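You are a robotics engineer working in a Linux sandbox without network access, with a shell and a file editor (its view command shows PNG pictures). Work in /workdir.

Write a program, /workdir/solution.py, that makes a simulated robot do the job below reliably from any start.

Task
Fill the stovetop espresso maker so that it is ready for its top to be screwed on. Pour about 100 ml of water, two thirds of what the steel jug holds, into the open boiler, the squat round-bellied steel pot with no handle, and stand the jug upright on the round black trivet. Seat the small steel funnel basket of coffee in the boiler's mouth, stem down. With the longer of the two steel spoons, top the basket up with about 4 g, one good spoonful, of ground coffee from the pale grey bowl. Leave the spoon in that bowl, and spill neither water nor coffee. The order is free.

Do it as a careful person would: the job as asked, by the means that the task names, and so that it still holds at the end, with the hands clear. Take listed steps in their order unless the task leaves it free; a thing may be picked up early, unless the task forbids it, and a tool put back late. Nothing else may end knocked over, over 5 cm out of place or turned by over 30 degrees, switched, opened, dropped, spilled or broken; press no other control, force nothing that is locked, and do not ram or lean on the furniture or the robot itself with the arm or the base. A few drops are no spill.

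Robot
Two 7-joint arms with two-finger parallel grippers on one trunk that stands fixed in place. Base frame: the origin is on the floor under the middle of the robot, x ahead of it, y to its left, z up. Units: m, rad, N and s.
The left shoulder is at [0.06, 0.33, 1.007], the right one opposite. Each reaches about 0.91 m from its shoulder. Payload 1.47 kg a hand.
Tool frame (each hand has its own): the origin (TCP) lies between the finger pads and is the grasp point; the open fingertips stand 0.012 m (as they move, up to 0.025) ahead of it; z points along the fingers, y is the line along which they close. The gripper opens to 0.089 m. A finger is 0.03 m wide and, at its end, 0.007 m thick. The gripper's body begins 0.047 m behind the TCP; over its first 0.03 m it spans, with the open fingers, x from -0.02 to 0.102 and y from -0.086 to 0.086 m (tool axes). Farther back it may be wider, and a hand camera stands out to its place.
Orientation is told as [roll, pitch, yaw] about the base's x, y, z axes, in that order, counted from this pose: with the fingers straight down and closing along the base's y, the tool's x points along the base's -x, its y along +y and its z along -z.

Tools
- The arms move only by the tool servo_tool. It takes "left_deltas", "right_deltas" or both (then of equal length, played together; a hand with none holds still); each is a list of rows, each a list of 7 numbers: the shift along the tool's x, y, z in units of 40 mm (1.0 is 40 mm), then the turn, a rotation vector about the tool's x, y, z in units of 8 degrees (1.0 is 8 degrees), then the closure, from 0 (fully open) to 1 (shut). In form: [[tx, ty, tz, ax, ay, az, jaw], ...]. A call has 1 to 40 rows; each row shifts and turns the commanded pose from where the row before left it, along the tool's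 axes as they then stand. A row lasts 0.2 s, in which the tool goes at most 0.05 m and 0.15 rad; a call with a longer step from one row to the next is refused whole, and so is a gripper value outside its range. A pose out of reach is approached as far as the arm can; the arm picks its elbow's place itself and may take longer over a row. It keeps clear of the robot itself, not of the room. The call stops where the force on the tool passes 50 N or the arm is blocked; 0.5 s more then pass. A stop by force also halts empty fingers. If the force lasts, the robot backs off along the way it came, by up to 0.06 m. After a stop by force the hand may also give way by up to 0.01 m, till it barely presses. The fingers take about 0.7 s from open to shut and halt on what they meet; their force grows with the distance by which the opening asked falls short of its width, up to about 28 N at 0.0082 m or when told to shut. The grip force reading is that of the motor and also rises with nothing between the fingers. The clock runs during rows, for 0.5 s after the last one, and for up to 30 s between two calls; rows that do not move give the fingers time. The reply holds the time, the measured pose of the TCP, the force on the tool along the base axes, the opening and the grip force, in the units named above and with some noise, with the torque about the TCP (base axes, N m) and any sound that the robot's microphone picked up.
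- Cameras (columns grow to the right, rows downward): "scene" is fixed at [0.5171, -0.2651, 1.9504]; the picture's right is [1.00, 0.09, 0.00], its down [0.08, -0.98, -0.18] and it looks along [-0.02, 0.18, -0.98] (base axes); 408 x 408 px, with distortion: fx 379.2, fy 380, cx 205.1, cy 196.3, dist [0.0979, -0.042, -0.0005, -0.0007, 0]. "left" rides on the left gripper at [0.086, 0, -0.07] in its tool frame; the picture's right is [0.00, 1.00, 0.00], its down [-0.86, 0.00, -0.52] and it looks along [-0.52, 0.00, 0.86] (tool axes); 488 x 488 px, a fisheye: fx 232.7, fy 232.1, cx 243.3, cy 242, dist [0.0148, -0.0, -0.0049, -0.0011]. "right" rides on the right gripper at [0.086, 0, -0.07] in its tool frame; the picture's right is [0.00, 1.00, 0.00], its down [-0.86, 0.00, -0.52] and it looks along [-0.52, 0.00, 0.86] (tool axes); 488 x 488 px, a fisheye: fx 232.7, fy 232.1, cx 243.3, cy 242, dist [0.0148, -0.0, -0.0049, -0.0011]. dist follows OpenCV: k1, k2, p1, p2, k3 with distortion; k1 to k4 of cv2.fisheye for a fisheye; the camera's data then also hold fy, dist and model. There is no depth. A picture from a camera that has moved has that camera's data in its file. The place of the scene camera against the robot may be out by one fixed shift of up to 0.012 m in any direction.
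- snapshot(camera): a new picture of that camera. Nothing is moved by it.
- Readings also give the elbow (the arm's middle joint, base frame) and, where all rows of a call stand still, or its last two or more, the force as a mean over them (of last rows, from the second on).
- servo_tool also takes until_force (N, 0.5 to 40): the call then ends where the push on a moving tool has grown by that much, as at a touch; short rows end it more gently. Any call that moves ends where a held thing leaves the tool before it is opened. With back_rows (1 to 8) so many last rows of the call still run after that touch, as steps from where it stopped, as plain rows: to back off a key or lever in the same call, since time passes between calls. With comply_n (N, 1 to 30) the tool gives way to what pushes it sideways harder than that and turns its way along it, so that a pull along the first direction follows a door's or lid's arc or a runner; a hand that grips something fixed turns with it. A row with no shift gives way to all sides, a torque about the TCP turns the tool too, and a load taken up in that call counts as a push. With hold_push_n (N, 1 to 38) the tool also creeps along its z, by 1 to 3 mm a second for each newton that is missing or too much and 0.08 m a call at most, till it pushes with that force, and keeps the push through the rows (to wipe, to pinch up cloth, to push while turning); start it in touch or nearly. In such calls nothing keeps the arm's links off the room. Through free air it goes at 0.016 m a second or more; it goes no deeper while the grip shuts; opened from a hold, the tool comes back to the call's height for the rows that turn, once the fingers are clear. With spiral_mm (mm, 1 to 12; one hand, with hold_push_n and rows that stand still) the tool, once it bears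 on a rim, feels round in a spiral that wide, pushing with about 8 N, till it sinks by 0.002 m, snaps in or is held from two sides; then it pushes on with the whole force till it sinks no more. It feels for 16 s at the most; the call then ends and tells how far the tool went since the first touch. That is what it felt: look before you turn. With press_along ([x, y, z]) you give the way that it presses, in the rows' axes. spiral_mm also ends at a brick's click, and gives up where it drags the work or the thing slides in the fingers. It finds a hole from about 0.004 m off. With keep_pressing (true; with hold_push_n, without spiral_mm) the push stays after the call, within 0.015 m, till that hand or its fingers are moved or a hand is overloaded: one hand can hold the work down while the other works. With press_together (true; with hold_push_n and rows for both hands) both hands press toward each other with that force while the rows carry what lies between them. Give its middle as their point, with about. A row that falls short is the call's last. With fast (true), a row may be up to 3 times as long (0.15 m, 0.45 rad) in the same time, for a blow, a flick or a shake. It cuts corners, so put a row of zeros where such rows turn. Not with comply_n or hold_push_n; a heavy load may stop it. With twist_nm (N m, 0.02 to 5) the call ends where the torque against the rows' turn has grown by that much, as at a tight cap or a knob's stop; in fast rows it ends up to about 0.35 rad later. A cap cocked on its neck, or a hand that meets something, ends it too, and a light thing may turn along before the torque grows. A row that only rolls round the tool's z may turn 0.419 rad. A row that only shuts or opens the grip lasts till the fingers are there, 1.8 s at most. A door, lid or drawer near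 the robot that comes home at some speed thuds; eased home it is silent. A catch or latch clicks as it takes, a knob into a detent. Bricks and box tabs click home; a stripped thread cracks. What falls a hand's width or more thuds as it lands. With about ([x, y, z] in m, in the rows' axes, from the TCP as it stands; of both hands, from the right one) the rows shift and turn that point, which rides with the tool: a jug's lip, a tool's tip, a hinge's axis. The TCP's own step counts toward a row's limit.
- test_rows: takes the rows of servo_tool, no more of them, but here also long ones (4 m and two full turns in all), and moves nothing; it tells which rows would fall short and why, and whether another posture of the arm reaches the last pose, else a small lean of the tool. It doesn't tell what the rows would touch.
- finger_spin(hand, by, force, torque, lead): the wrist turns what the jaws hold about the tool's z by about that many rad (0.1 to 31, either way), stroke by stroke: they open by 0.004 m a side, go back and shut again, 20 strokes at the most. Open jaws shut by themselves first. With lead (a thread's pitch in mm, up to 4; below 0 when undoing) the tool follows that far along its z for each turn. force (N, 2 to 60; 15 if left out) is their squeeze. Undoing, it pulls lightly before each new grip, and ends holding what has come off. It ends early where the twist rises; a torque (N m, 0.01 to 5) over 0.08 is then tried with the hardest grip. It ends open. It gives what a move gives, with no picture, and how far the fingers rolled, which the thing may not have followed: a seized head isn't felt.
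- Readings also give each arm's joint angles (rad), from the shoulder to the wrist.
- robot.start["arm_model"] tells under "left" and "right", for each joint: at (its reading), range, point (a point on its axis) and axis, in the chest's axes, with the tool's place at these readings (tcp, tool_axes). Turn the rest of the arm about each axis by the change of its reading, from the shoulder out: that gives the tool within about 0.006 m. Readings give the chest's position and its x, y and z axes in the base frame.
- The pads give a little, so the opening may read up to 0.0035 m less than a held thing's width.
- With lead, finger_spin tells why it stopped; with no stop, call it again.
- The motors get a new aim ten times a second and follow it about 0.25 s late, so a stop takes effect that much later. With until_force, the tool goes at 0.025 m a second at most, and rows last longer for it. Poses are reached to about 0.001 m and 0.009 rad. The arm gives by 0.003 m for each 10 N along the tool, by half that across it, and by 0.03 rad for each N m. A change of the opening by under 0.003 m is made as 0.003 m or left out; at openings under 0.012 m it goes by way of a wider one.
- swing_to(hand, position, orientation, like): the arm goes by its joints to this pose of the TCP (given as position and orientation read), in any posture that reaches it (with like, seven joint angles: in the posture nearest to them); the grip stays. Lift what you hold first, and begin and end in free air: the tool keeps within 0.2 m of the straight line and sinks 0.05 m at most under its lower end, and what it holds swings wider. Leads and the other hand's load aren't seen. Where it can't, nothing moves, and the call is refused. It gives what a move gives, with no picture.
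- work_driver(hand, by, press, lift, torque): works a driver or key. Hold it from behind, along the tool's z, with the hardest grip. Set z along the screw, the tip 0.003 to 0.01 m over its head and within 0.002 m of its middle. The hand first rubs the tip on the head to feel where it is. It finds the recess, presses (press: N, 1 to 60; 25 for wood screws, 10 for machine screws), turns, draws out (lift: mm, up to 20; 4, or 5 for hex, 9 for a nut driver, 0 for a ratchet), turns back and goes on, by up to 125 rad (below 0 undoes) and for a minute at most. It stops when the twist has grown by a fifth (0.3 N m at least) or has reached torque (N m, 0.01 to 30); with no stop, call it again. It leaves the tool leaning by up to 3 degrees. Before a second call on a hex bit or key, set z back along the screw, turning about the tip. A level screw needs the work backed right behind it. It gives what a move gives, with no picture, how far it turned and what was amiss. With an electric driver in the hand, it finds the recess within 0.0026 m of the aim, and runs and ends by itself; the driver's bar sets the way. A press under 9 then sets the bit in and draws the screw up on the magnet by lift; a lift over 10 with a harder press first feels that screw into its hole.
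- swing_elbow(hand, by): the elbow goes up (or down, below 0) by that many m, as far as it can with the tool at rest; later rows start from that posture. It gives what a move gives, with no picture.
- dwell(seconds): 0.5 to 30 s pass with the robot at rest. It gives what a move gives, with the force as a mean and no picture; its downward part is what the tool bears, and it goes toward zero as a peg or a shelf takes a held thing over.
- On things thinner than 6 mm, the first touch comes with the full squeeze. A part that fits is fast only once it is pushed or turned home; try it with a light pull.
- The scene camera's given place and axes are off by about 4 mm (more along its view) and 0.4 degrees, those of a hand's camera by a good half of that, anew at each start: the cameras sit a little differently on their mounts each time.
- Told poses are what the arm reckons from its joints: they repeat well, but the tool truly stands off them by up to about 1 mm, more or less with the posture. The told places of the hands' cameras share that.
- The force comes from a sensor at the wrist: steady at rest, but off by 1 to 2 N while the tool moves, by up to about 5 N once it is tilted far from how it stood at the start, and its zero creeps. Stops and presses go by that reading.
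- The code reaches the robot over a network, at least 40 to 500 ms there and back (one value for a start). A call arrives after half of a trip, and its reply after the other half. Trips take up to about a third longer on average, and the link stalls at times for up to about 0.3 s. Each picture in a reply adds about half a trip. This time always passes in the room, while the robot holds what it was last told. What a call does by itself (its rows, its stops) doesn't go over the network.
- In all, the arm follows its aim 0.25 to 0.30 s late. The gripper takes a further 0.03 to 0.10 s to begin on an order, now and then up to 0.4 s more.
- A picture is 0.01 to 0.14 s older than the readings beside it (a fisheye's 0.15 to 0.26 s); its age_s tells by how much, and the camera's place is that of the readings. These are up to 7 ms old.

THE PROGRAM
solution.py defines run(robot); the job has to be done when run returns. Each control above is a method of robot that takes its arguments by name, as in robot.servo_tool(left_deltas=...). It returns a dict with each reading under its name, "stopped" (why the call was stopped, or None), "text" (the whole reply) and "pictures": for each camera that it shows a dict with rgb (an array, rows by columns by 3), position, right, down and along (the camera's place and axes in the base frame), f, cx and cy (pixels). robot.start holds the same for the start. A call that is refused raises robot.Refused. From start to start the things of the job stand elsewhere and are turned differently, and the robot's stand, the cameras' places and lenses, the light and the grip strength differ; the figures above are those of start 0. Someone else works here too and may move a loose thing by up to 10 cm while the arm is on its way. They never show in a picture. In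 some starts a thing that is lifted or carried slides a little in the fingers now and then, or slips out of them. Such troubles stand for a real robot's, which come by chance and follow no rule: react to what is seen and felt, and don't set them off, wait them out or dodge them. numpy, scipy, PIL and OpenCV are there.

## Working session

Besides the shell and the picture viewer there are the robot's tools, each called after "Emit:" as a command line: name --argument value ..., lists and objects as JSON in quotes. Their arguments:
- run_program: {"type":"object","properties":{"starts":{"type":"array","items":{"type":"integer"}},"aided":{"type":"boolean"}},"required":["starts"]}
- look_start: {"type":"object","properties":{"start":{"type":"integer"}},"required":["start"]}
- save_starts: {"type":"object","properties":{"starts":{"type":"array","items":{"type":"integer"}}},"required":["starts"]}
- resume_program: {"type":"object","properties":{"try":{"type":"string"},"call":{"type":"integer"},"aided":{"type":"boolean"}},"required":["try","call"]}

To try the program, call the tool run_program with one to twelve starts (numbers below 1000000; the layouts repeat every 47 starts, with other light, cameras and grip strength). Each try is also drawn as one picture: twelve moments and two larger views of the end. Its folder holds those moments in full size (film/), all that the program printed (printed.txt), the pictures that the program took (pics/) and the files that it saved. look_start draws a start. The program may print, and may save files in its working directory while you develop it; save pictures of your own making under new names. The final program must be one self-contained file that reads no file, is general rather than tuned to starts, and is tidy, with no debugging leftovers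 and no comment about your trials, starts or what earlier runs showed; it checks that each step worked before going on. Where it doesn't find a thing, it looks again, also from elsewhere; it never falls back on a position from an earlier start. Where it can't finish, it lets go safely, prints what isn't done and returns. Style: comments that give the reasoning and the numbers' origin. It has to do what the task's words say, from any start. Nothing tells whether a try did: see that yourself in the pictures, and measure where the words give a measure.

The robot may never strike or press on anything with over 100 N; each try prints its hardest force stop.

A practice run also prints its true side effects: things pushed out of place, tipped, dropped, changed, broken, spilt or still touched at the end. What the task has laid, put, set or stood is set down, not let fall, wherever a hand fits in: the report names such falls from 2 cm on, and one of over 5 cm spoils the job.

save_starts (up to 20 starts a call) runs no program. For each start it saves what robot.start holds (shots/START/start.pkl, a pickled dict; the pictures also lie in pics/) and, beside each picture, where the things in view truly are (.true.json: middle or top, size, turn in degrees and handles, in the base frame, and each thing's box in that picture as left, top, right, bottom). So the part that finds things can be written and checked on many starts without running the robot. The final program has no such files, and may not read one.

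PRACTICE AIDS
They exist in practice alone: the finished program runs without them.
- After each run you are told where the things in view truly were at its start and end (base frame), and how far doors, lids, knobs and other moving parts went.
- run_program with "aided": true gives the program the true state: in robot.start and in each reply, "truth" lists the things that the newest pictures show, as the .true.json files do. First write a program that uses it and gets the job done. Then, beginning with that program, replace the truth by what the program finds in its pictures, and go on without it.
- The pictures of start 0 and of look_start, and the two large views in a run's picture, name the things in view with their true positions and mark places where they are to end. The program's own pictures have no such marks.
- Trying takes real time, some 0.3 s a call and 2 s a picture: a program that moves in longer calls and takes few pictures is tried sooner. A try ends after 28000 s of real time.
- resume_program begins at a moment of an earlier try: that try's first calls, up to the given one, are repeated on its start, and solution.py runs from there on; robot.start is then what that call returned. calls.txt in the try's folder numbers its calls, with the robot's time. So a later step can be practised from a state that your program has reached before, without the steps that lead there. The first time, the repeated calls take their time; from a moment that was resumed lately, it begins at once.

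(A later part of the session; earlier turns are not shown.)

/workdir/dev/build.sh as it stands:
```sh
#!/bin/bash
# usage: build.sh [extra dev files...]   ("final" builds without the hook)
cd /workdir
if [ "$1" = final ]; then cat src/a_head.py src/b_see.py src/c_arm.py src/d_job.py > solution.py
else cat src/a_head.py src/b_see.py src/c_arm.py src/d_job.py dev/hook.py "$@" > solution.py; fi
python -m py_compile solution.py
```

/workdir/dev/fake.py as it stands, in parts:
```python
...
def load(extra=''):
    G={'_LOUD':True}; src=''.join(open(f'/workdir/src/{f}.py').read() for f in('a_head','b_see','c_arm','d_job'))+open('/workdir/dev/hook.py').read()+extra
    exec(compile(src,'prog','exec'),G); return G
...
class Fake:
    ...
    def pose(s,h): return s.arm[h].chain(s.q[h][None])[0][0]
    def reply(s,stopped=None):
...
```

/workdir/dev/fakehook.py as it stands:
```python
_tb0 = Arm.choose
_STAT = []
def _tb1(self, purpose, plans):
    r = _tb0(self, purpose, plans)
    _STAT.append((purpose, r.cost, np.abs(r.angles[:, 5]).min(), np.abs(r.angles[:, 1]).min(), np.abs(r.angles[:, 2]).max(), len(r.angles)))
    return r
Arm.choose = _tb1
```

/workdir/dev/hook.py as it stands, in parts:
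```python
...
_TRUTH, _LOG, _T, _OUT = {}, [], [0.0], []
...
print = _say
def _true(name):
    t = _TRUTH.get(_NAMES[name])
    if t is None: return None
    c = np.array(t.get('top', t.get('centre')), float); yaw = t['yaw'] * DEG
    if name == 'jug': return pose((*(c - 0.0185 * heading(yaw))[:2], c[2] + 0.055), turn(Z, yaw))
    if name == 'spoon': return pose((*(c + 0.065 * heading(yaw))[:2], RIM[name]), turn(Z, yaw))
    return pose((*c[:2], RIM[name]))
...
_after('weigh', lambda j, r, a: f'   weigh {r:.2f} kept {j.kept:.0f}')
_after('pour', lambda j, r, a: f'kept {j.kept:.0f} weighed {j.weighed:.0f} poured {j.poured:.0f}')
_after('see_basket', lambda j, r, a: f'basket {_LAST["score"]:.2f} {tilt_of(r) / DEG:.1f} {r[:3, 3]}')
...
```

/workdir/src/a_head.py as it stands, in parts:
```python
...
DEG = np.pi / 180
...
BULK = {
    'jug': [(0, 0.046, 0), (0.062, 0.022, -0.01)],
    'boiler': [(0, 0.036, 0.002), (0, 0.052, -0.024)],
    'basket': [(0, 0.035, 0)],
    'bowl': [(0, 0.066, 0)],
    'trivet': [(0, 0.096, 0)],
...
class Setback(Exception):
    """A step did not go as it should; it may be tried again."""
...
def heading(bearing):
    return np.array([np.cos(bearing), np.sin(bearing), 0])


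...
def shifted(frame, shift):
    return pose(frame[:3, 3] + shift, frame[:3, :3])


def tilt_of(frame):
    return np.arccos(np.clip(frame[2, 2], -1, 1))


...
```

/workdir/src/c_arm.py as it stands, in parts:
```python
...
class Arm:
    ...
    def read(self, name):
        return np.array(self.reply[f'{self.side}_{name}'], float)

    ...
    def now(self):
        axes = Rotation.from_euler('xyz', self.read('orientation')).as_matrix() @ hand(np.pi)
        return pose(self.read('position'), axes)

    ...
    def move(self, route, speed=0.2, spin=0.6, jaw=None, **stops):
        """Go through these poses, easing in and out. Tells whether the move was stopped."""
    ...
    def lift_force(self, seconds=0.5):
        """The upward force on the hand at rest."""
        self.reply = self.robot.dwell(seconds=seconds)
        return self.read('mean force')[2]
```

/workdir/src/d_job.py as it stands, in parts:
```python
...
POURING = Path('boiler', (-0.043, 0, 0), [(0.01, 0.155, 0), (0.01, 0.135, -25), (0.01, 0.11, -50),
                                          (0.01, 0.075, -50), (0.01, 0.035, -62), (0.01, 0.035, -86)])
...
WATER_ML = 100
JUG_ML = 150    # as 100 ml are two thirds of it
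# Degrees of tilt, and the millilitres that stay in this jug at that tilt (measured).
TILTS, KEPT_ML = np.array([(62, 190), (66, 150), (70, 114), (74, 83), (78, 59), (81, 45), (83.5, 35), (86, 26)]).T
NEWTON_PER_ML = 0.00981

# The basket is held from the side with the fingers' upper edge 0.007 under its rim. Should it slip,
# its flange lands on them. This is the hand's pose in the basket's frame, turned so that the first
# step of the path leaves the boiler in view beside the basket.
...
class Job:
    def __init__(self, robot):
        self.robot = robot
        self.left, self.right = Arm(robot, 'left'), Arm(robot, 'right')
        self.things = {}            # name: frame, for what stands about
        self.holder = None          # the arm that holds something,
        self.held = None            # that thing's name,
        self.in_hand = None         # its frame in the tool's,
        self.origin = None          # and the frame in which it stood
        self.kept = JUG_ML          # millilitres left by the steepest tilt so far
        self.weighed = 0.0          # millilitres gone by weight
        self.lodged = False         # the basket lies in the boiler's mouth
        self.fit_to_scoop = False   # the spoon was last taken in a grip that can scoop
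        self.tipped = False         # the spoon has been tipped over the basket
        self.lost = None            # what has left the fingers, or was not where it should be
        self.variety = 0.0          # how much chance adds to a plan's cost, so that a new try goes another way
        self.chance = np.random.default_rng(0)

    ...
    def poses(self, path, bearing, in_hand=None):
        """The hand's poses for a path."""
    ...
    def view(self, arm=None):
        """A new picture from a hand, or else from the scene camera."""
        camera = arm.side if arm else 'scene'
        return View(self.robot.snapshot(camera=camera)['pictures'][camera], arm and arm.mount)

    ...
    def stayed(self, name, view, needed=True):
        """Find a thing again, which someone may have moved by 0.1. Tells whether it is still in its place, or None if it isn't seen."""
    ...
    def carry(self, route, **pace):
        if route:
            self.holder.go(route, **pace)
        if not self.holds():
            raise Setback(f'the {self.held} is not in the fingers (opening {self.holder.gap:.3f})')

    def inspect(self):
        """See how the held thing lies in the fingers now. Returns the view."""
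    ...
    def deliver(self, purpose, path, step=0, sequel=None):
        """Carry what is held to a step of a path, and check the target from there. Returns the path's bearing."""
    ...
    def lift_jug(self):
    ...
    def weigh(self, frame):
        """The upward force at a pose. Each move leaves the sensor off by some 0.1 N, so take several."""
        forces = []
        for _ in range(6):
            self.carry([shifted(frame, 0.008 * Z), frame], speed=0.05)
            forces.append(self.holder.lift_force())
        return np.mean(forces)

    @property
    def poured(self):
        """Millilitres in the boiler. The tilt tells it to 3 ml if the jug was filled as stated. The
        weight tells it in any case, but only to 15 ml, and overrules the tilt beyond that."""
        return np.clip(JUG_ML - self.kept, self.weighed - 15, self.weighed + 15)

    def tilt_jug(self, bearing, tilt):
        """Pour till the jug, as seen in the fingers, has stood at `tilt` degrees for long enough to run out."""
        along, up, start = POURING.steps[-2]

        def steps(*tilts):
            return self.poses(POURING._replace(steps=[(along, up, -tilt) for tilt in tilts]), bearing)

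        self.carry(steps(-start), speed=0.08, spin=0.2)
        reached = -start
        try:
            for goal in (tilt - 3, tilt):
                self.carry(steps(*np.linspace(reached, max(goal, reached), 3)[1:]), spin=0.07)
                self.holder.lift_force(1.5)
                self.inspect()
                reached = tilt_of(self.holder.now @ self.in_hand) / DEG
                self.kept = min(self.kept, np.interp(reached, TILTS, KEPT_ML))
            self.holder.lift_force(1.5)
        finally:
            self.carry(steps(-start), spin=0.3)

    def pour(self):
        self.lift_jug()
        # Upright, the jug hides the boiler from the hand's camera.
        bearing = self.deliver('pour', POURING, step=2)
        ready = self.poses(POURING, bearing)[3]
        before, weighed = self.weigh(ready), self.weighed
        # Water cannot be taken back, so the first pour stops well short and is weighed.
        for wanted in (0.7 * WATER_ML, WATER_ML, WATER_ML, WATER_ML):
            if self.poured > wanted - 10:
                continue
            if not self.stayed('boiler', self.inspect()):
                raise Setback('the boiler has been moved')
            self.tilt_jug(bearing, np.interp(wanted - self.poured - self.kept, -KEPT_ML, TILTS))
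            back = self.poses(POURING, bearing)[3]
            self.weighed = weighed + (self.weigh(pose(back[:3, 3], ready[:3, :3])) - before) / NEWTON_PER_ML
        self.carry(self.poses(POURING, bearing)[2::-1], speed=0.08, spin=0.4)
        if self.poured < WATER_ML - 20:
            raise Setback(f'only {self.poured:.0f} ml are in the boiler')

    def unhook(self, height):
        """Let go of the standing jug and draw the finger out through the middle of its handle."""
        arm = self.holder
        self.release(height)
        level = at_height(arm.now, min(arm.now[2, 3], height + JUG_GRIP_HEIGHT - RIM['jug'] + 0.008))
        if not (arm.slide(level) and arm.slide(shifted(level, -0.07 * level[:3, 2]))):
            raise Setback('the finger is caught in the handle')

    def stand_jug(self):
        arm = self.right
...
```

```bash
cd /workdir; grep -n -E 'weigh|jug|Setback|kept' runs/067_start98/out.txt | cut -c1-150; for d in runs/067*; do echo $(basename $d) $(grep -E '^   weigh' $d/out.txt | awk '{print $2"/"$4}'); done; sed -n 23,60p runs/067_start98/calls.txt | head -0
```

```text
4:  find 22 _run_module_as_main/survey/tour jug err -0.2,-0.1 -1.0d (0.48)
8:   plan take the jug: cost 0.63 q [-0.1 -0.2 -0.2  2.3  1.3  1.7 -2.1] -> [ 0.   0.1 -0.2  2.4  1.4  1.5 -2.5]
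9:  find 25 pour/lift_jug/approach jug err 1.3,1.0 -0.8d moved 1.9 (0.56)
10:  find 27 pour/lift_jug/approach jug err 1.7,0.6 -1.4d moved 0.6 (0.56)
11:  find 29 pour/lift_jug/approach jug err 1.3,1.8 0.6d moved 1.3 (0.55)
12:[33 t=60] lift_jug (74s real)
13:  inspect 34 pour/deliver/inspect jug (0.48) change 3.1mm 3.4d gap 0.0832 err [ 0.5  2.5 -1.2] tilt 0.8/0
15:  inspect 39 pour/deliver/inspect jug (0.51) change 0.9mm 1.4d gap 0.0832 err [ 1.7  0.8 -1.9] tilt 50.4/50
17:   weigh -3.14 kept 150
18:  inspect 52 _run_module_as_main/pour/inspect jug (0.50) change 0.2mm 0.3d gap 0.0832 err [ 2.2  0.8 -2.1] tilt 50.3/50
20:  inspect 56 pour/tilt_jug/inspect jug (0.52) change 0.4mm 0.6d gap 0.0832 err [ 1.5  0.4 -1.6] tilt 71.8/71
21:  inspect 59 pour/tilt_jug/inspect jug (0.53) change 0.5mm 0.8d gap 0.0832 err [ 2.   0.3 -1. ] tilt 74.5/74
22:   weigh -2.43 kept 80
23:  inspect 74 _run_module_as_main/pour/inspect jug (0.49) change 0.6mm 1.0d gap 0.0828 err [ 2.5  0.6 -1.1] tilt 50.2/50
25:  inspect 78 pour/tilt_jug/inspect jug (0.53) change 0.6mm 0.4d gap 0.0828 err [ 1.1 -0.  -1.3] tilt 77.3/77
26:  inspect 81 pour/tilt_jug/inspect jug (0.53) change 0.2mm 0.6d gap 0.0828 err [ 1.5 -0.3 -0.2] tilt 79.7/79
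27:   weigh -2.45 kept 51
28:  inspect 96 _run_module_as_main/pour/inspect jug (0.48) change 0.7mm 0.7d gap 0.0828 err [ 2.6  0.7 -1.1] tilt 50.5/50
30:  inspect 100 pour/tilt_jug/inspect jug (0.54) change 1.0mm 0.7d gap 0.0828 err [ 1.5 -0.5 -0.4] tilt 79.9/79
31:  inspect 103 pour/tilt_jug/inspect jug (0.53) change 0.6mm 0.6d gap 0.0828 err [ 1.4 -0.1 -0.3] tilt 82.2/82
32:   weigh -2.54 kept 40
33:  inspect 118 _run_module_as_main/pour/inspect jug (0.49) change 1.0mm 1.2d gap 0.0828 err [ 2.3  0.7 -2.2] tilt 50.1/50
35:  inspect 122 pour/tilt_jug/inspect jug (0.53) change 1.1mm 1.0d gap 0.0828 err [ 1.3 -0.  -0.1] tilt 82.5/82
36:  inspect 125 pour/tilt_jug/inspect jug (0.53) change 0.6mm 0.5d gap 0.0828 err [ 1.1  0.7 -1.2] tilt 85.7/85
37:   weigh -2.77 kept 27
38:Setback: only 53 ml are in the boiler.
46:[150 t=237] lift_jug (0s real)
47:  inspect 153 pour/deliver/inspect jug (0.48) change 2.2mm 1.7d gap 0.0828 err [ 1.   0.6 -0.4] tilt 8.4/8
49:  inspect 158 pour/deliver/inspect jug (0.52) change 1.7mm 0.9d gap 0.0828 err [ 1.4 -0.1 -1.1] tilt 49.7/49
51:   weigh -0.78 kept 27
52:  inspect 171 _run_module_as_main/pour/inspect jug (0.52) change 0.3mm 0.3d gap 0.0828 err [ 1.   0.7 -0.9] tilt 50.7/50
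54:  inspect 175 pour/tilt_jug/inspect jug (0.51) change 0.1mm 1.6d gap 0.0828 err [ 0.7  0.8 -0.5] tilt 81.6/82
55:  inspect 178 pour/tilt_jug/inspect jug (0.49) change 0.2mm 0.4d gap 0.0828 err [ 0.8  0.7 -0.2] tilt 85.5/86
56:   weigh -0.67 kept 27
57:  inspect 193 _run_module_as_main/pour/inspect jug (0.51) change 0.3mm 1.7d gap 0.0828 err [ 0.4  0.5 -1.1] tilt 50.5/50
59:  inspect 197 pour/tilt_jug/inspect jug (0.50) change 0.3mm 1.6d gap 0.0828 err [ 0.5  0.5 -0.6] tilt 81.9/82
60:  inspect 200 pour/tilt_jug/inspect jug (0.49) change 0.3mm 0.7d gap 0.0828 err [ 1.   0.4 -0.8] tilt 85.7/86
61:   weigh -0.40 kept 27
63:kept 27 weighed 76 poured 91
64:[215 t=344] lift_jug (0s real)
65:  inspect 216 stand_jug/deliver/inspect jug (0.50) change 2.4mm 1.3d gap 0.0828 err [-0.5 -0.3  0.5] tilt 8.3/8
66:   plan stand the jug: cost 0.36 q [ 0.2  0.5  0.1  1.6  1.2  2.  -2.1] -> [-0.3  0.7 -0.3  1.5  1.3  2.  -2.3]
67:  inspect 220 stand_jug/deliver/inspect jug (0.52) change 3.2mm 2.0d gap 0.0828 err [ 1.7  1.6 -2.8] tilt 6.8/8
68:  find 221 _run_module_as_main/stand_jug/deliver trivet err 5.8,-1.4 moved 6.6 (0.67)
69:  inspect 223 _run_module_as_main/stand_jug/inspect jug (0.52) change 0.7mm 1.5d gap 0.0828 err [ 0.9  2.3 -1.4] tilt 1.3/1
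70:  find 233 _run_module_as_main/stand_jug jug err 1.1,0.4 -0.0d moved 2.3 (0.56)
71:[233 t=370] stand_jug (68s real)
067_start100 -3.08/150 -2.54/78 -2.18/47
067_start101 -3.16/150 -2.46/74 -2.37/48
067_start102 -3.33/150 -2.64/80 -2.24/47
067_start103 -3.52/150 -2.90/83 -2.65/51
067_start104 -2.42/150 -1.71/80 -1.51/52
067_start106 -3.76/150 -3.10/81 -2.80/50
067_start94 -0.23/150 0.52/82 0.67/52
067_start95 -2.48/150 -1.79/82 -1.54/50
067_start96 -2.62/150 -1.95/80 -1.72/54
067_start97 -3.98/150 -3.26/77 -3.02/49
067_start98 -3.14/150 -2.43/80 -2.45/51 -2.54/40 -2.77/27 -0.78/27 -0.67/27 -0.40/27
067_start99 -3.42/150 -2.66/76 -2.30/49
```

```bash
cd /workdir; cat > dev/r21.py <<'E'
_LIMIT = 300
def _run(robot):
    job = Job(robot); arm = job.right
    for n in BULK: job.things[n] = _true(n)
    job.lift_jug()
    bearing = job.deliver('pour', POURING, step=2)
    job.things['boiler'] = shifted(job.things['boiler'], 0.11 * heading(bearing))
    T = lambda t: job.poses(POURING._replace(steps=[(0.01, 0.04, -t)]), bearing)
    for t in (56, 60, 62, 64, 66, 68, 70, 72):
        arm.move(T(t), spin=0.2); job.view(arm); print(t, arm.reply['text'][-200:].replace('\n', ' | ') if 'ound' in arm.reply['text'] or 'heard' in arm.reply['text'] else '')
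    arm.move(T(90) + T(105), spin=0.3); arm.lift_force(4); print(arm.reply['text']); job.view(arm); print('tilt', _TRUTH['steel milk jug']['tilt'])
E
dev/build.sh dev/r21.py
```

```text
(no output)
```

Emit:
run_program --starts '[98,4751,106,470012,31,9433]' --aided true

```text
start 98: the program ran to its end; ended at 46 s after 38 calls; force stops 0; side effects: frothing jug tipped; spilled 150 ml or g; frothing jug is still touched; something was spilt; picture: runs/068_start98/film.png
truly, at the start (base frame, m): steel milk jug middle [0.437, -0.137, 0.965], turned 178.0 degrees; espresso maker boiler middle [0.469, 0.062, 0.944], turned 130.0 degrees; trivet top [0.593, -0.341, 0.928], turned -26.0 degrees; coffee funnel basket middle [0.427, 0.293, 0.941], turned 85.0 degrees; moka pot top [0.469, 0.062, 0.914], turned 130.0 degrees; spoon middle [0.742, 0.076, 0.921], turned -33.0 degrees; cereal bowl middle [0.755, 0.249, 0.942], turned 15.0 degrees
truly, at the end (base frame, m): steel milk jug middle [0.313, 0.028, 1.09], turned 27.0 degrees; espresso maker boiler middle [0.469, 0.062, 0.944], turned 130.0 degrees; trivet top [0.593, -0.341, 0.928], turned -26.0 degrees; coffee funnel basket middle [0.427, 0.293, 0.941], turned 85.0 degrees; moka pot top [0.469, 0.062, 0.914], turned 130.0 degrees; spoon middle [0.742, 0.076, 0.921], turned -33.0 degrees; cereal bowl middle [0.755, 0.249, 0.942], turned 15.0 degrees
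truly, parts that move: cloth cupboard drawer slides from 0 (shut) to 475 (open) mm: 0 at the start, 0 to 0 on the way, 0 at the end

start 4751: the program ran to its end; ended at 55 s after 38 calls; force stops 0; side effects: frothing jug tipped; spilled 149 ml or g; frothing jug is still touched; something was spilt; picture: runs/068_start4751/film.png
truly, at the start (base frame, m): steel milk jug middle [0.437, -0.137, 0.965], turned 178.0 degrees; espresso maker boiler middle [0.469, 0.062, 0.944], turned 130.0 degrees; trivet top [0.593, -0.341, 0.928], turned -26.0 degrees; coffee funnel basket middle [0.427, 0.293, 0.941], turned 85.0 degrees; moka pot top [0.469, 0.062, 0.914], turned 130.0 degrees; spoon middle [0.742, 0.076, 0.921], turned -33.0 degrees; cereal bowl middle [0.755, 0.249, 0.942], turned 15.0 degrees
truly, at the end (base frame, m): steel milk jug middle [0.314, 0.025, 1.092], turned 24.0 degrees; espresso maker boiler middle [0.469, 0.062, 0.944], turned 130.0 degrees; trivet top [0.593, -0.341, 0.928], turned -26.0 degrees; coffee funnel basket middle [0.427, 0.293, 0.941], turned 85.0 degrees; moka pot top [0.469, 0.062, 0.914], turned 130.0 degrees; spoon middle [0.742, 0.076, 0.921], turned -33.0 degrees; cereal bowl middle [0.755, 0.249, 0.942], turned 15.0 degrees
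truly, parts that move: cloth cupboard drawer slides from 0 (shut) to 475 (open) mm: 0 at the start, 0 to 0 on the way, 0 at the end

start 106: the program ran to its end; ended at 93 s after 58 calls; force stops 0; side effects: frothing jug tipped; spilled 150 ml or g; frothing jug is still touched; something was spilt; picture: runs/068_start106/film.png
truly, at the start (base frame, m): steel milk jug middle [0.389, -0.053, 0.965], turned 142.0 degrees; espresso maker boiler middle [0.548, 0.167, 0.945], turned -90.0 degrees; trivet top [0.592, -0.283, 0.928], turned -160.0 degrees; coffee funnel basket middle [0.423, 0.407, 0.941], turned 104.0 degrees; moka pot top [0.549, 0.167, 0.915], turned -90.0 degrees; spoon middle [0.644, -0.022, 0.921], turned -62.0 degrees; cereal bowl middle [0.731, 0.166, 0.942], turned 75.0 degrees
truly, at the end (base frame, m): steel milk jug middle [0.515, 0.009, 1.089], turned 70.0 degrees; espresso maker boiler middle [0.548, 0.167, 0.945], turned -90.0 degrees; trivet top [0.592, -0.283, 0.928], turned -160.0 degrees; coffee funnel basket middle [0.423, 0.407, 0.941], turned 104.0 degrees; moka pot top [0.549, 0.167, 0.915], turned -90.0 degrees; spoon middle [0.644, -0.022, 0.921], turned -62.0 degrees; cereal bowl middle [0.731, 0.166, 0.942], turned 75.0 degrees; trivet middle [0.592, -0.283, 0.919], turned -160.0 degrees; espresso maker lid middle [0.91, 0.172, 1.029], turned to -0.0 degrees (shut 0.0, open 108.0); espresso maker top middle [0.91, 0.171, 0.972], turned -90.0 degrees
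truly, parts that move: cloth cupboard drawer slides from 0 (shut) to 475 (open) mm: 0 at the start, 0 to 0 on the way, 0 at the end; espresso maker lid turns from 0 (shut) to 108 (open) degrees: -0 at the start, -0 to -0 on the way, -0 at the end

start 470012: the program ran to its end; ended at 90 s after 58 calls; force stops 0; side effects: frothing jug tipped; spilled 150 ml or g; frothing jug is still touched; something was spilt; picture: runs/068_start470012/film.png
truly, at the start (base frame, m): steel milk jug middle [0.389, -0.053, 0.965], turned 142.0 degrees; espresso maker boiler middle [0.548, 0.167, 0.945], turned -90.0 degrees; trivet top [0.592, -0.283, 0.928], turned -160.0 degrees; coffee funnel basket middle [0.423, 0.407, 0.941], turned 104.0 degrees; moka pot top [0.549, 0.167, 0.915], turned -90.0 degrees; spoon middle [0.644, -0.022, 0.921], turned -62.0 degrees; cereal bowl middle [0.731, 0.166, 0.942], turned 75.0 degrees; trivet middle [0.592, -0.283, 0.919], turned -160.0 degrees
truly, at the end (base frame, m): steel milk jug middle [0.512, 0.012, 1.092], turned 72.0 degrees; espresso maker boiler middle [0.548, 0.167, 0.945], turned -90.0 degrees; trivet top [0.592, -0.283, 0.928], turned -160.0 degrees; coffee funnel basket middle [0.423, 0.407, 0.941], turned 104.0 degrees; moka pot top [0.549, 0.167, 0.915], turned -90.0 degrees; spoon middle [0.644, -0.022, 0.921], turned -62.0 degrees; cereal bowl middle [0.731, 0.166, 0.942], turned 75.0 degrees; trivet middle [0.592, -0.283, 0.919], turned -160.0 degrees; espresso maker lid middle [0.91, 0.172, 1.029], turned to -0.0 degrees (shut 0.0, open 108.0); espresso maker top middle [0.91, 0.171, 0.972], turned -90.0 degrees
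truly, parts that move: cloth cupboard drawer slides from 0 (shut) to 475 (open) mm: 0 at the start, 0 to 0 on the way, 0 at the end; espresso maker lid turns from 0 (shut) to 108 (open) degrees: -0 at the start, -0 to -0 on the way, -0 at the end

start 31: the program ran to its end; ended at 55 s after 38 calls; force stops 0; side effects: frothing jug tipped; spilled 149 ml or g; frothing jug is still touched; something was spilt; picture: runs/068_start31/film.png
truly, at the start (base frame, m): steel milk jug middle [0.416, -0.354, 0.965], turned 156.0 degrees; espresso maker boiler middle [0.433, 0.011, 0.944], turned 159.0 degrees; trivet top [0.644, -0.332, 0.928], turned 10.0 degrees; coffee funnel basket middle [0.306, -0.007, 0.941], turned 125.0 degrees; moka pot top [0.433, 0.011, 0.914], turned 159.0 degrees; spoon middle [0.711, -0.119, 0.921], turned 154.0 degrees; cereal bowl middle [0.612, 0.144, 0.942], turned -152.0 degrees
truly, at the end (base frame, m): steel milk jug middle [0.347, -0.123, 1.091], turned 77.0 degrees; espresso maker boiler middle [0.433, 0.011, 0.944], turned 159.0 degrees; trivet top [0.644, -0.332, 0.928], turned 10.0 degrees; coffee funnel basket middle [0.306, -0.007, 0.941], turned 125.0 degrees; moka pot top [0.433, 0.011, 0.914], turned 159.0 degrees; spoon middle [0.711, -0.119, 0.921], turned 154.0 degrees; cereal bowl middle [0.612, 0.144, 0.942], turned -152.0 degrees; trivet middle [0.644, -0.332, 0.919], turned 10.0 degrees; espresso cup middle [0.595, 0.63, 0.938], turned 150.0 degrees
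truly, parts that move: cloth cupboard drawer slides from 0 (shut) to 475 (open) mm: 0 at the start, 0 to 0 on the way, 0 at the end

start 9433: the program ran to its end; ended at 55 s after 39 calls; force stops 0; side effects: frothing jug tipped; spilled 150 ml or g; frothing jug is still touched; something was spilt; picture: runs/068_start9433/film.png
truly, at the start (base frame, m): steel milk jug middle [0.503, -0.278, 0.965], turned 152.0 degrees; espresso maker boiler middle [0.445, 0.134, 0.944], turned 16.0 degrees; trivet top [0.722, -0.24, 0.928], turned -83.0 degrees; coffee funnel basket middle [0.479, 0.359, 0.941], turned -18.0 degrees; moka pot top [0.445, 0.134, 0.914], turned 16.0 degrees; spoon middle [0.729, 0.135, 0.921], turned -168.0 degrees; cereal bowl middle [0.715, 0.304, 0.942], turned 14.0 degrees; oven temperature dial middle [0.375, 0.08, 0.802], turned to 0.0 degrees (shut 0.0, open 260.0)
truly, at the end (base frame, m): steel milk jug middle [0.304, 0.056, 1.091], turned 32.0 degrees; espresso maker boiler middle [0.445, 0.134, 0.944], turned 16.0 degrees; trivet top [0.722, -0.24, 0.928], turned -83.0 degrees; coffee funnel basket middle [0.479, 0.359, 0.941], turned -18.0 degrees; moka pot top [0.445, 0.134, 0.914], turned 16.0 degrees; spoon middle [0.729, 0.135, 0.921], turned -168.0 degrees; cereal bowl middle [0.715, 0.304, 0.942], turned 14.0 degrees; oven temperature dial middle [0.375, 0.08, 0.802], turned to 0.0 degrees (shut 0.0, open 260.0); oven mode dial middle [0.375, 0.42, 0.802], turned to 0.0 degrees (shut 0.0, open 270.0)
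truly, parts that move: oven temperature dial turns from 0 (shut) to 260 (open) degrees: 0 at the start, 0 to 0 on the way, 0 at the end; oven mode dial turns from 0 (shut) to 270 (open) degrees: 0 at the start, 0 to 0 on the way, 0 at the end; cloth cupboard drawer slides from 0 (shut) to 475 (open) mm: 0 at the start, 0 to 0 on the way, 0 at the end
```

```bash
cd /workdir; tail -32 runs/068_start98/out.txt | cut -c1-160 | grep -v -E '^(left|right)_|^chest'; python - <<'E'
p='src/d_job.py'; s=open(p).read()
def rep(a,b):
    global s
    assert s.count(a)==1,(s.count(a),a); s=s.replace(a,b)
a=s.index("    @property\n    def poured(self):"); b=s.index("    def unhook(self, height):")
s=s[:a]+'''    @property
    def poured(self):
        return self.fill - self.kept

    def tilt_jug(self, bearing, wanted):
        """Pour till the jug, as seen in the fingers, has stood for long enough at the tilt that lets out `wanted` ml in all."""
        if not self.stayed('boiler', self.inspect()):
            raise Setback('the boiler has been moved')
        along, up, start = POURING.steps[-2]
        tilt = np.interp(wanted - self.fill, -KEPT_ML, TILTS)

        def steps(*tilts):
            return self.poses(POURING._replace(steps=[(along, up, -tilt) for tilt in tilts]), bearing)

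        self.carry(steps(-start), speed=0.08, spin=0.2)
        reached = -start
        try:
            for goal in (tilt - 3, tilt):
                self.carry(steps(*np.linspace(reached, max(goal, reached), 3)[1:]), spin=0.07)
                self.holder.lift_force(1.5)
                self.inspect()
                reached = tilt_of(self.holder.now @ self.in_hand) / DEG
                self.kept = min(self.kept, np.interp(reached, TILTS, KEPT_ML))
            self.holder.lift_force(1.5)
        finally:
            self.carry(steps(-start), spin=0.3)
        self.carry(self.poses(POURING, bearing)[3:4], speed=0.08, spin=0.3)

    def pour(self):
        self.lift_jug()
        # Upright, the jug hides the boiler from the hand's camera.
        bearing = self.deliver('pour', POURING, step=2)
        if not self.poured:
            # Water cannot be taken back, so a first pour stops well short. Its weight checks how full the jug was.
            ready = self.poses(POURING, bearing)[3]
            before = self.weigh(ready)
            self.tilt_jug(bearing, 0.7 * WATER_ML)
            surplus = (self.weigh(pose(self.holder.now[:3, 3], ready[:3, :3])) - before) / NEWTON_PER_ML - self.poured
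            self.fill += surplus - np.clip(surplus, -CREEP_ML, CREEP_ML)
        for _ in range(2):
            if self.poured < WATER_ML - 8:
                self.tilt_jug(bearing, WATER_ML)
        self.carry(self.poses(POURING, bearing)[2::-1], speed=0.08, spin=0.4)
        if self.poured < WATER_ML - 20:
            raise Setback(f'only {self.poured:.0f} ml are in the boiler')

'''+s[b:]
rep('''        self.kept = JUG_ML          # millilitres left by the steepest tilt so far
        self.weighed = 0.0          # millilitres gone by weight
''','''        self.fill = JUG_ML          # millilitres in the jug at first,
        self.kept = JUG_ML          # and those left by the steepest tilt so far
''')
rep('''# Degrees of tilt, and the millilitres that stay in this jug at that tilt (measured).
''','''# Degrees of tilt, and the millilitres that stay in this jug at that tilt (measured, good to 3 ml).
''')
rep('''NEWTON_PER_ML = 0.00981
''','''NEWTON_PER_ML = 0.00981
# During a pour, the force sensor's zero creeps by up to the weight of this much water.
CREEP_ML = 20
''')
open(p,'w').write(s)
p='dev/hook.py'; s=open(p).read()
rep("weighed {j.weighed:.0f}","weighed {j.fill:.0f}")
open(p,'w').write(s)
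E
python -W ignore dev/fake.py 4 | grep -E 'weigh|kept|robot|Setback'
```

```text
  inspect 19 _run_module_as_main/deliver/inspect jug (0.51) change 1.4mm 1.4d gap 0.0832 err [ 0.5 -0.9 -0.8] tilt 50.9/50
  find 19 _run_module_as_main/deliver/inspect boiler err -1.8,1.8 moved 2.6 (0.67)
56 
60 
62 
64 
66 
68 
70 
72 
time: 45.6
tilt 104
   weigh -3.68 kept 150
   weigh -2.98 kept 78
kept 49 weighed 150 poured 101
4  robot 398s pics 51 cpu 7s turns 0 moves 0 [] []
```

```bash
cd /workdir; ls; ls src dev; cat dev/build.sh; wc -l src/*
```

```text
__pycache__
dev
pics
runs
shots
solution.py
src
start0
tmp
dev:
b_see_v6.py
b_see_v7.py
base.py
brief.sh
build.sh
c_arm_v6.py
cal.py
cam.py
d_job_v1.py
d_job_v2.py
d_job_v3.py
d_job_v4.py
d_job_v5.py
d_job_v6.py
d_job_v7.py
d_job_v8.py
data.py
e1.py
e10.py
e2.py
e3.py
e4.py
e5.py
e6.py
e7.py
e8.py
e9.py
f1.py
fake.py
fakehook.py
hook.py
k1.py
kin.py
lib.py
mk19.py
model.py
model.sh
mont.py
p1.py
p2.py
pre.py
r1.py
r10.py
r11.py
r12.py
r13.py
r14.py
r15.py
r16.py
r17.py
r18.py
r19.py
r2.py
r20.py
r21.py
r3.py
r4.py
r5.py
r6.py
r7.py
r8.py
r9.py
rel.py
spoon.py
sum.sh
tab.py
v1.py
v2.py
v3.py
v4.py

src:
a_head.py
b_see.py
c_arm.py
d_job.py
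#!/bin/bash
# usage: build.sh [extra dev files...]   ("final" builds without the hook)
cd /workdir
if [ "$1" = final ]; then cat src/a_head.py src/b_see.py src/c_arm.py src/d_job.py > solution.py
else cat src/a_head.py src/b_see.py src/c_arm.py src/d_job.py dev/hook.py "$@" > solution.py; fi
python -m py_compile solution.py
  112 src/a_head.py
  258 src/b_see.py
  175 src/c_arm.py
  960 src/d_job.py
 1505 total
```

```bash
cd /workdir; cat src/a_head.py; cat src/b_see.py
```

```text
"""Fill a stovetop espresso maker: water, funnel basket, one spoonful of coffee.

The hand cameras find every thing by its known outline. Each move is chosen from
several candidates, tried first on a model of the arm. Units: m, rad, N, s.
"""
from collections import namedtuple

import cv2
import numpy as np
from scipy.ndimage import map_coordinates
from scipy.optimize import least_squares
from scipy.spatial.transform import Rotation

DEG = np.pi / 180
X, Y, Z = np.eye(3)

# Heights above the floor and sizes of the things, measured on this kitchen.
COUNTER = 0.910
HOB = 0.912
# A thing's frame lies in the middle of its rim. The jug's x points to its handle; the
# spoon's rim is the edge of its head, and its x points to the tip.
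RIM = {'bowl': 0.972, 'basket': 0.972, 'trivet': 0.928, 'jug': 1.020, 'boiler': 0.979, 'spoon': 0.926}
HEADED = ('jug', 'spoon', 'upturned spoon')     # the others are round
UPTURNED_RIM = 0.913        # of a spoon that has fallen on its face
JUG_HEIGHT = RIM['jug'] - COUNTER
SEATED_RIM = 0.981          # of the basket, when its flange lies on the boiler

# Each thing as upright cylinders to keep clear of: offset along its x, radius, top over its rim.
BULK = {
    'jug': [(0, 0.046, 0), (0.062, 0.022, -0.01)],
    'boiler': [(0, 0.036, 0.002), (0, 0.052, -0.024)],
    'basket': [(0, 0.035, 0)],
    'bowl': [(0, 0.066, 0)],
    'trivet': [(0, 0.096, 0)],
    'spoon': [(offset, 0.025, 0.004) for offset in (0, -0.045, -0.09, -0.135)],
}


class Setback(Exception):
    """A step did not go as it should; it may be tried again."""


# ---------------------------------------------------------------- poses (4 x 4)

def turn(axis, angle):
    return Rotation.from_rotvec(axis * angle).as_matrix()


def heading(bearing):
    return np.array([np.cos(bearing), np.sin(bearing), 0])


def bearing_of(vector):
    return np.arctan2(vector[1], vector[0])


def wrap(angle):
    return (angle + np.pi) % (2 * np.pi) - np.pi


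def pose(position, axes=np.eye(3)):
    result = np.eye(4)
    result[:3, :3], result[:3, 3] = axes, position
    return result


def shifted(frame, shift):
    return pose(frame[:3, 3] + shift, frame[:3, :3])


def tilt_of(frame):
    return np.arccos(np.clip(frame[2, 2], -1, 1))


def at_height(frame, height):
    return shifted(frame, Z * (height - frame[2, 3]))


def hand(bearing, lean=0.0):
    """Axes of a hand that points down, with its camera on the side of `bearing` and its fingertips swung that way by `lean`."""
    return turn(Z, bearing) @ turn(Y, -lean) @ np.diag([1.0, -1.0, -1.0])


def levelled(axes):
    """The nearest axes with which the fingers point along the horizontal."""
    return turn(np.cross(Z, heading(bearing_of(axes[:, 2]))), np.arcsin(axes[2, 2])) @ axes


def blend(first, second, share):
    """The poses `share` of the way between two stacks of poses."""
    between = Rotation.from_matrix(first[..., :3, :3].swapaxes(-1, -2) @ second[..., :3, :3])
    result = first + (second - first) * share
    result[..., :3, :3] = first[..., :3, :3] @ Rotation.from_rotvec(between.as_rotvec() * share).as_matrix()
    return result


def apart(first, second):
    """Distance and angle between poses."""
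    cosine = ((first[..., :3, :3] * second[..., :3, :3]).sum((-1, -2)) - 1) / 2
    return np.linalg.norm(first[..., :3, 3] - second[..., :3, 3], axis=-1), np.arccos(np.clip(cosine, -1, 1))


def ways(start, end):
    """Two routes from pose to pose, turning about the vertical either way round.

    The last joint cannot make a full turn, so often only one of them works.
    """
    angle = wrap(bearing_of(end[:3, 1]) - bearing_of(start[:3, 1]))
    untwisted = pose(end[:3, 3], turn(Z, -angle) @ end[:3, :3])
    steps = [(share, blend(start, untwisted, share)) for share in (0.25, 0.5, 0.75, 1.0)]
    return [[pose(step[:3, 3], turn(Z, whole * share) @ step[:3, :3]) for share, step in steps]
            for whole in (angle, angle - np.copysign(2 * np.pi, angle))]


# ---------------------------------------------------------------- seeing

def ring(radius):
    return radius * np.array([heading(angle) for angle in np.linspace(0, 2 * np.pi, 49)])


def mirrored(line):
    return [line, line * (1, -1, 1)]


def dense(line, count):
    """A line through these points (x, y, z in mm), evenly divided."""
    line = np.array(line) / 1000
    length = np.r_[0, np.cumsum(np.linalg.norm(np.diff(line, axis=0), axis=1))]
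    return np.stack([np.interp(np.linspace(0, length[-1], count), length, axis) for axis in line.T], 1)


def teardrop():
    """The jug's rim: a circle drawn out into the spout, opposite the handle."""
    angles = np.linspace(-180, 180, 61)
    radii = 0.0341 + 0.0085 * np.exp(-(angles / 19) ** 2)
    return -radii[:, None] * np.array([heading(angle * DEG) for angle in angles])


# Edges that show from any side, in each thing's own frame: first those in the plane of its rim, then the rest.
OUTLINE = {
    'jug': ([teardrop()],
            mirrored(dense([(x, 7.7, z) for x, z in ((41, -15), (52, -12.6), (63.5, -15), (73, -22.5), (78, -33), (79, -45))], 11))),
    'boiler': ([ring(0.0333)], []),
    'basket': ([ring(0.0291)], []),
    'bowl': ([ring(0.064)], []),
    'trivet': ([ring(0.090)], []),
    'spoon': (mirrored(dense([(29.5, 0, 0), (29, 6.3, 0), (25.2, 10.3, 0), (18.2, 14.8, 0), (8, 18.8, 0), (-2, 20.1, 0), (-10, 19.6, 0),
                              (-15, 18, 0), (-20.5, 14.6, 0), (-25.3, 10.3, 0), (-31, 3.8, 0)], 25)),
              mirrored(dense([(-34, 3, 3), (-42, 3, 4), (-65, 3.6, 0.5), (-95, 5, -5), (-135, 6.2, -11.5), (-157, 6, -12.5)], 25))),
}
# On its face, the spoon rests on its tip and the arch of its neck, which lifts the handle by 3 degrees.
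OUTLINE['upturned spoon'] = tuple([line * (1, 1, -1) @ turn(Y, 3 * DEG).T for line in lines] for lines in OUTLINE['spoon'])
# The agreement that counts as a find. Speckles and other things' edges reach about 0.3.
SURE = 0.36


def edge_field(rgb, blur):
    """For each pixel, how clearly an edge runs through it and which way: cosine and sine of twice its angle.

    Polished steel may be lighter or darker than what lies behind it, so the sense of an edge is
    left out, and its strength is taken against its surroundings.
    """
    image = cv2.GaussianBlur(rgb.astype(np.float32), (0, 0), 0.6 * blur)
    across, down = cv2.Scharr(image, -1, 1, 0) / 32, cv2.Scharr(image, -1, 0, 1) / 32
    parts = np.stack([down ** 2 - across ** 2, -2 * across * down, across ** 2 + down ** 2], -1).mean(2)
    parts = cv2.GaussianBlur(parts, (0, 0), 0.8 * blur)
    # A slope of one grey level per blur is grain.
    floor = cv2.GaussianBlur(parts[..., 2], (0, 0), 3 * blur) + blur ** -2
    return parts[..., :2] / (parts[..., 2] + floor)[..., None]


class View:
    """A camera's picture, with its place corrected by the measured `mount` error."""

    def __init__(self, picture, mount=None):
        mount = np.zeros(6) if mount is None else mount
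        self.picture = picture
        self.rgb = np.ascontiguousarray(picture['rgb'])
        axes = Rotation.from_matrix([picture['right'], picture['down'], picture['along']]).as_matrix()
        self.position = np.array(picture['position']) + mount[:3] @ axes
        self.axes = Rotation.from_rotvec(mount[3:]).as_matrix() @ axes
        self.focal = np.array([picture['f'], picture['fy']])
        self.centre = np.array([picture['cx'], picture['cy']])
        self.fisheye = len(picture['dist']) == 4
        self.lens = np.r_[np.array(picture['dist'])[3::-1] if self.fisheye else picture['dist'][1::-1], 1]
        self.fields = {}

    def pixels(self, points):
        """Where points appear in the picture."""
        seen = (points - self.position) @ self.axes.T
        across = np.hypot(seen[..., 0], seen[..., 1]) + 1e-9
        out = np.arctan2(across, seen[..., 2]) if self.fisheye else across / seen[..., 2]
        return seen[..., :2] * (out * np.polyval(self.lens, out ** 2) / across)[..., None] * self.focal + self.centre

    def shows(self, pixels):
        """Whether pixels lie in the picture and, for a hand's camera, in its round image and above the palm."""
        inside = (np.minimum(pixels, len(self.rgb) - 1 - pixels) > 2).all(-1)
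        if self.fisheye:
            off = (pixels - self.centre) / self.focal
            inside &= (np.hypot(off[..., 0], off[..., 1]) < 1.12) & (off[..., 1] < 0.6)
        return inside

    def sample(self, points):
        """The colours at a grid of points."""
        return cv2.remap(self.rgb, self.pixels(points).astype(np.float32), None, cv2.INTER_CUBIC)

    def fineness(self, point):
        """Pixels to the metre at a point."""
        return self.focal[0] / np.linalg.norm(point - self.position, axis=-1)

    def support(self, frames, lines, blur):
        """For each pose of an outline: how far the edges agree with it, and how much of it is in view."""
        level = max(0, round(2 * np.log2(blur * self.fineness(frames[0, :3, 3]))))
        if level not in self.fields:
            self.fields[level] = edge_field(self.rgb, 2 ** (level / 2))
        drawn = [self.pixels(line @ frames[:, :3, :3].swapaxes(1, 2) + frames[:, None, :3, 3]) for line in lines]
        middles = np.concatenate([line[:, 1:] + line[:, :-1] for line in drawn], 1) / 2
        steps = np.concatenate([np.diff(line, axis=1) for line in drawn], 1) @ (1, 1j)
        field = map_coordinates(self.fields[level] @ (1, -1j), (middles[..., 1], middles[..., 0]), order=1)
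        shown = self.shows(middles)
        return ((field * steps ** 2).real / np.abs(steps) ** 2 * shown).mean(1), shown.mean(1)

    def colours(self, frame, radius):
        """The colours on a circle in a frame's x-y plane, as far as it is in view."""
        points = ring(radius) @ frame[:3, :3].T + frame[:3, 3]
        return self.sample(points[None])[0, self.shows(self.pixels(points))].astype(float)


def sheet(frame, reach, step):
    """A square grid of points in a frame's x-y plane; columns go along x, rows along y."""
    ticks = np.arange(-round(reach / step), round(reach / step) + 1) * step
    return frame[:3, 3] + ticks[None, :, None] * frame[:3, 0] + ticks[:, None, None] * frame[:3, 1]


def is_coffee(colours):
    """Ground coffee is the only thing here with half as much red again as green, in any light."""
    return (colours[..., 0] > 1.3 * colours[..., 1] + 3) & (colours[..., 0] > 1.6 * colours[..., 2])


def agreement(views, name, frames, blur):
    """How well each pose of a thing fits the views: 0 for chance, about 0.5 for a clear outline."""
    total = weight = 0
    for view in views:
        support, shown = view.support(frames, sum(OUTLINE[name], []), blur)
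        worth = view.fineness(frames[0, :3, 3])
        total, weight = total + worth * support, weight + worth * shown
    # An outline that is mostly out of view proves little.
    return total / np.maximum(weight, 0.6 * max(view.fineness(frames[0, :3, 3]) for view in views))


def fit(views, name, guess, spread, pivot=None, count=400):
    """The pose near a guess that fits the views best, and its agreement.

    `spread` tells how far the thing may have shifted along and turned about the axes of `pivot`.
    A cloud of poses is drawn, and drawn again round its best, on ever sharper edges.
    """
    pivot = guess if pivot is None else pivot
    spread, chance = np.array(spread), np.random.default_rng(0)
    best = np.zeros((1, 6))
    for share, blur in ((1, 3), (0.4, 2), (0.2, 1.4), (0.12, 1), (0.08, 1), (0.05, 1), (0.03, 1), (0.015, 1)):
        tries = np.vstack([best, best[chance.integers(len(best), size=count)] + share * chance.normal(size=(count, 6))])
        motions = np.tile(np.eye(4), (len(tries), 1, 1))
        motions[:, :3, 3] = tries[:, :3] * spread[:3]
        motions[:, :3, :3] = Rotation.from_rotvec(tries[:, 3:] * spread[3:]).as_matrix()
        frames = pivot @ motions @ np.linalg.solve(pivot, guess)
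        scores = agreement(views, name, frames, blur / 1000)
        # Where the edges leave a choice, the smaller change is the likelier.
        order = np.argsort(0.003 * (tries ** 2 * (spread > 0)).sum(1) - scores)
        best = tries[order[:12]]
    return frames[order[0]], scores[order[0]]


def candidates(views, name, middle, reach):
    """The places within reach of `middle`, at its height, whose edges look most like a thing's rim."""
    step = 0.0015
    points = sheet(pose(middle), reach + 0.05, step)
    total, weight = 0, 0
    for view in views:
        # Near views from above count most.
        worth = view.shows(view.pixels(points)) * (view.fineness(points) / view.focal[0]) ** 3 * (view.position[2] - middle[2]) ** 2
        total, weight = total + worth * (edge_field(view.sample(points), 1.2) @ (1, 1j)), weight + worth
    field = total / (weight + 1e-6)
    scores = np.zeros(field.shape)
    for bearing in range(0, 360, 10) if name in HEADED else [0]:
        stamp = np.zeros((131, 131), complex)
        for line in OUTLINE[name][0]:
            line = dense(line * 1000, 200) @ turn(Z, bearing * DEG).T @ (1, 1j, 0) / step
            cells = np.round(line[1:] + 65 + 65j)
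            np.add.at(stamp, (cells.imag.astype(int), cells.real.astype(int)), (np.diff(line) / np.abs(np.diff(line))) ** 2)
        scores = np.maximum(scores, sum(cv2.filter2D(part(field), -1, part(stamp), borderType=cv2.BORDER_CONSTANT) for part in (np.real, np.imag)))
    peaks = (scores == cv2.dilate(scores, np.ones((9, 9)))) & (np.abs(points - middle).max(-1) <= reach)
    return points[peaks][np.argsort(-scores[peaks])]


def has_its_colours(views, name, frame):
    """Tells apart rings of like size: the basket from the boiler, the trivet from the rings on the hob."""
    def colours(radius):
        return np.vstack([view.colours(frame, radius) for view in views] + [np.zeros((1, 3))])

    if name == 'trivet':
        return np.percentile(colours(0.105), 70) > 1.5 * np.percentile(colours(0.086), 40) + 20
    if name == 'bowl':
        return is_coffee(colours(0.035)).mean() > 0.3
    return 'spoon' in name or (is_coffee(colours(0.014)).mean() > 0.4) == (name == 'basket')


def locate(views, name, guess, reach, free, trust):
    """A thing's best pose at the height of a guess, within reach of it and on a place that is `free`, and its agreement.

    A fit at the guess itself gets `trust` on top.
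    """
    def seeing(frame):
        place = frame[:3, 3]
        return sorted((view for view in views if view.shows(view.pixels(place))), key=lambda view: -view.fineness(place))[:5]

    def plausible(frame):
        return seeing(frame) and has_its_colours(seeing(frame), name, frame)

    def best_turned(frame):
        frames = np.array([pose(frame[:3, 3], turn(Z, bearing * DEG)) for bearing in range(0, 360, 3)])
        return fit(seeing(frame), name, frames[agreement(seeing(frame), name, frames, 0.0025).argmax()], spread, count=30)

    # A spoon may lie rolled to one side by some 15 degrees.
    spread = (0.002, 0.002, 0, 8 * DEG * ('spoon' in name), 0, 3 * DEG * (name in HEADED))
    places = [pose(place) for place in candidates(views, name, guess[:3, 3], reach) if free(place)]
    if name in HEADED:
        # The rim alone says less about these, so more places are tried with the whole outline.
        places = [frame for frame, _ in sorted(map(best_turned, filter(plausible, places[:14])), key=lambda pair: -pair[1])]
    found = [(None, 0)]
    for frame in filter(plausible, [guess] + places[:5]):
        fitted, score = fit(seeing(frame), name, frame, spread, count=120)
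        found.append((pose(fitted[:3, 3], turn(Z, bearing_of(fitted[:, 0]))), score + trust * (frame is guess)))
    return max(found, key=lambda pair: pair[1])


def mount_error(pictures):
    """How a hand camera really sits: the shift and turn that make its views of the counter agree."""
    views = [View(picture) for picture in pictures]
    step, reach = 0.001, 0.25
    marks = []
    for view in views:
        centre = np.r_[view.position[:2], COUNTER]
        flat = cv2.cvtColor(view.sample(sheet(pose(centre), reach, step)), cv2.COLOR_RGB2GRAY)
        spots, looks = cv2.SIFT_create(1500, contrastThreshold=0.02).detectAndCompute(flat, None)
        # OpenCV's SIFT reports its spots a quarter of a pixel too far along both axes.
        points = np.array([centre + np.r_[(np.array(spot.pt) - 0.25) * step - reach, 0] for spot in spots])
        marks.append((points, looks / np.linalg.norm(looks, axis=1, keepdims=True)))
    pairs = []
    for i, (points, looks) in enumerate(marks):
        for j, (others, other_looks) in enumerate(marks[:i]):
            likeness = looks @ other_looks.T * (np.linalg.norm(points[:, None] - others, axis=2) < 0.02)
            best = likeness.argmax(1)
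            sure = (likeness.max(1) > 0.94) & (likeness.argmax(0)[best] == np.arange(len(best)))
            pairs.append([(k, (spots - views[k].position) @ views[k].axes.T)
                          for k, spots in ((i, points[sure]), (j, others[best[sure]]))])

    def misses(mount):
        def landing(index, rays):
            view = View(pictures[index], mount)
            rays = rays @ view.axes
            return view.position[:2] + rays[:, :2] * (COUNTER - view.position[2]) / rays[:, 2:]
        return np.concatenate([(landing(*first) - landing(*second)).ravel() for first, second in pairs])

    def costs(mount):
        # Misses count less beyond 0.5 mm (speckles off the counter's plane, wrong pairs);
        # the error itself is expected to be some 2 mm and 4 mrad.
        miss = misses(mount) / 0.0005
        return np.r_[miss / (1 + miss ** 2) ** 0.25, mount[:3] / 0.002, mount[3:] / 0.004]

    return least_squares(costs, np.zeros(6), x_scale=1e-3).x
```

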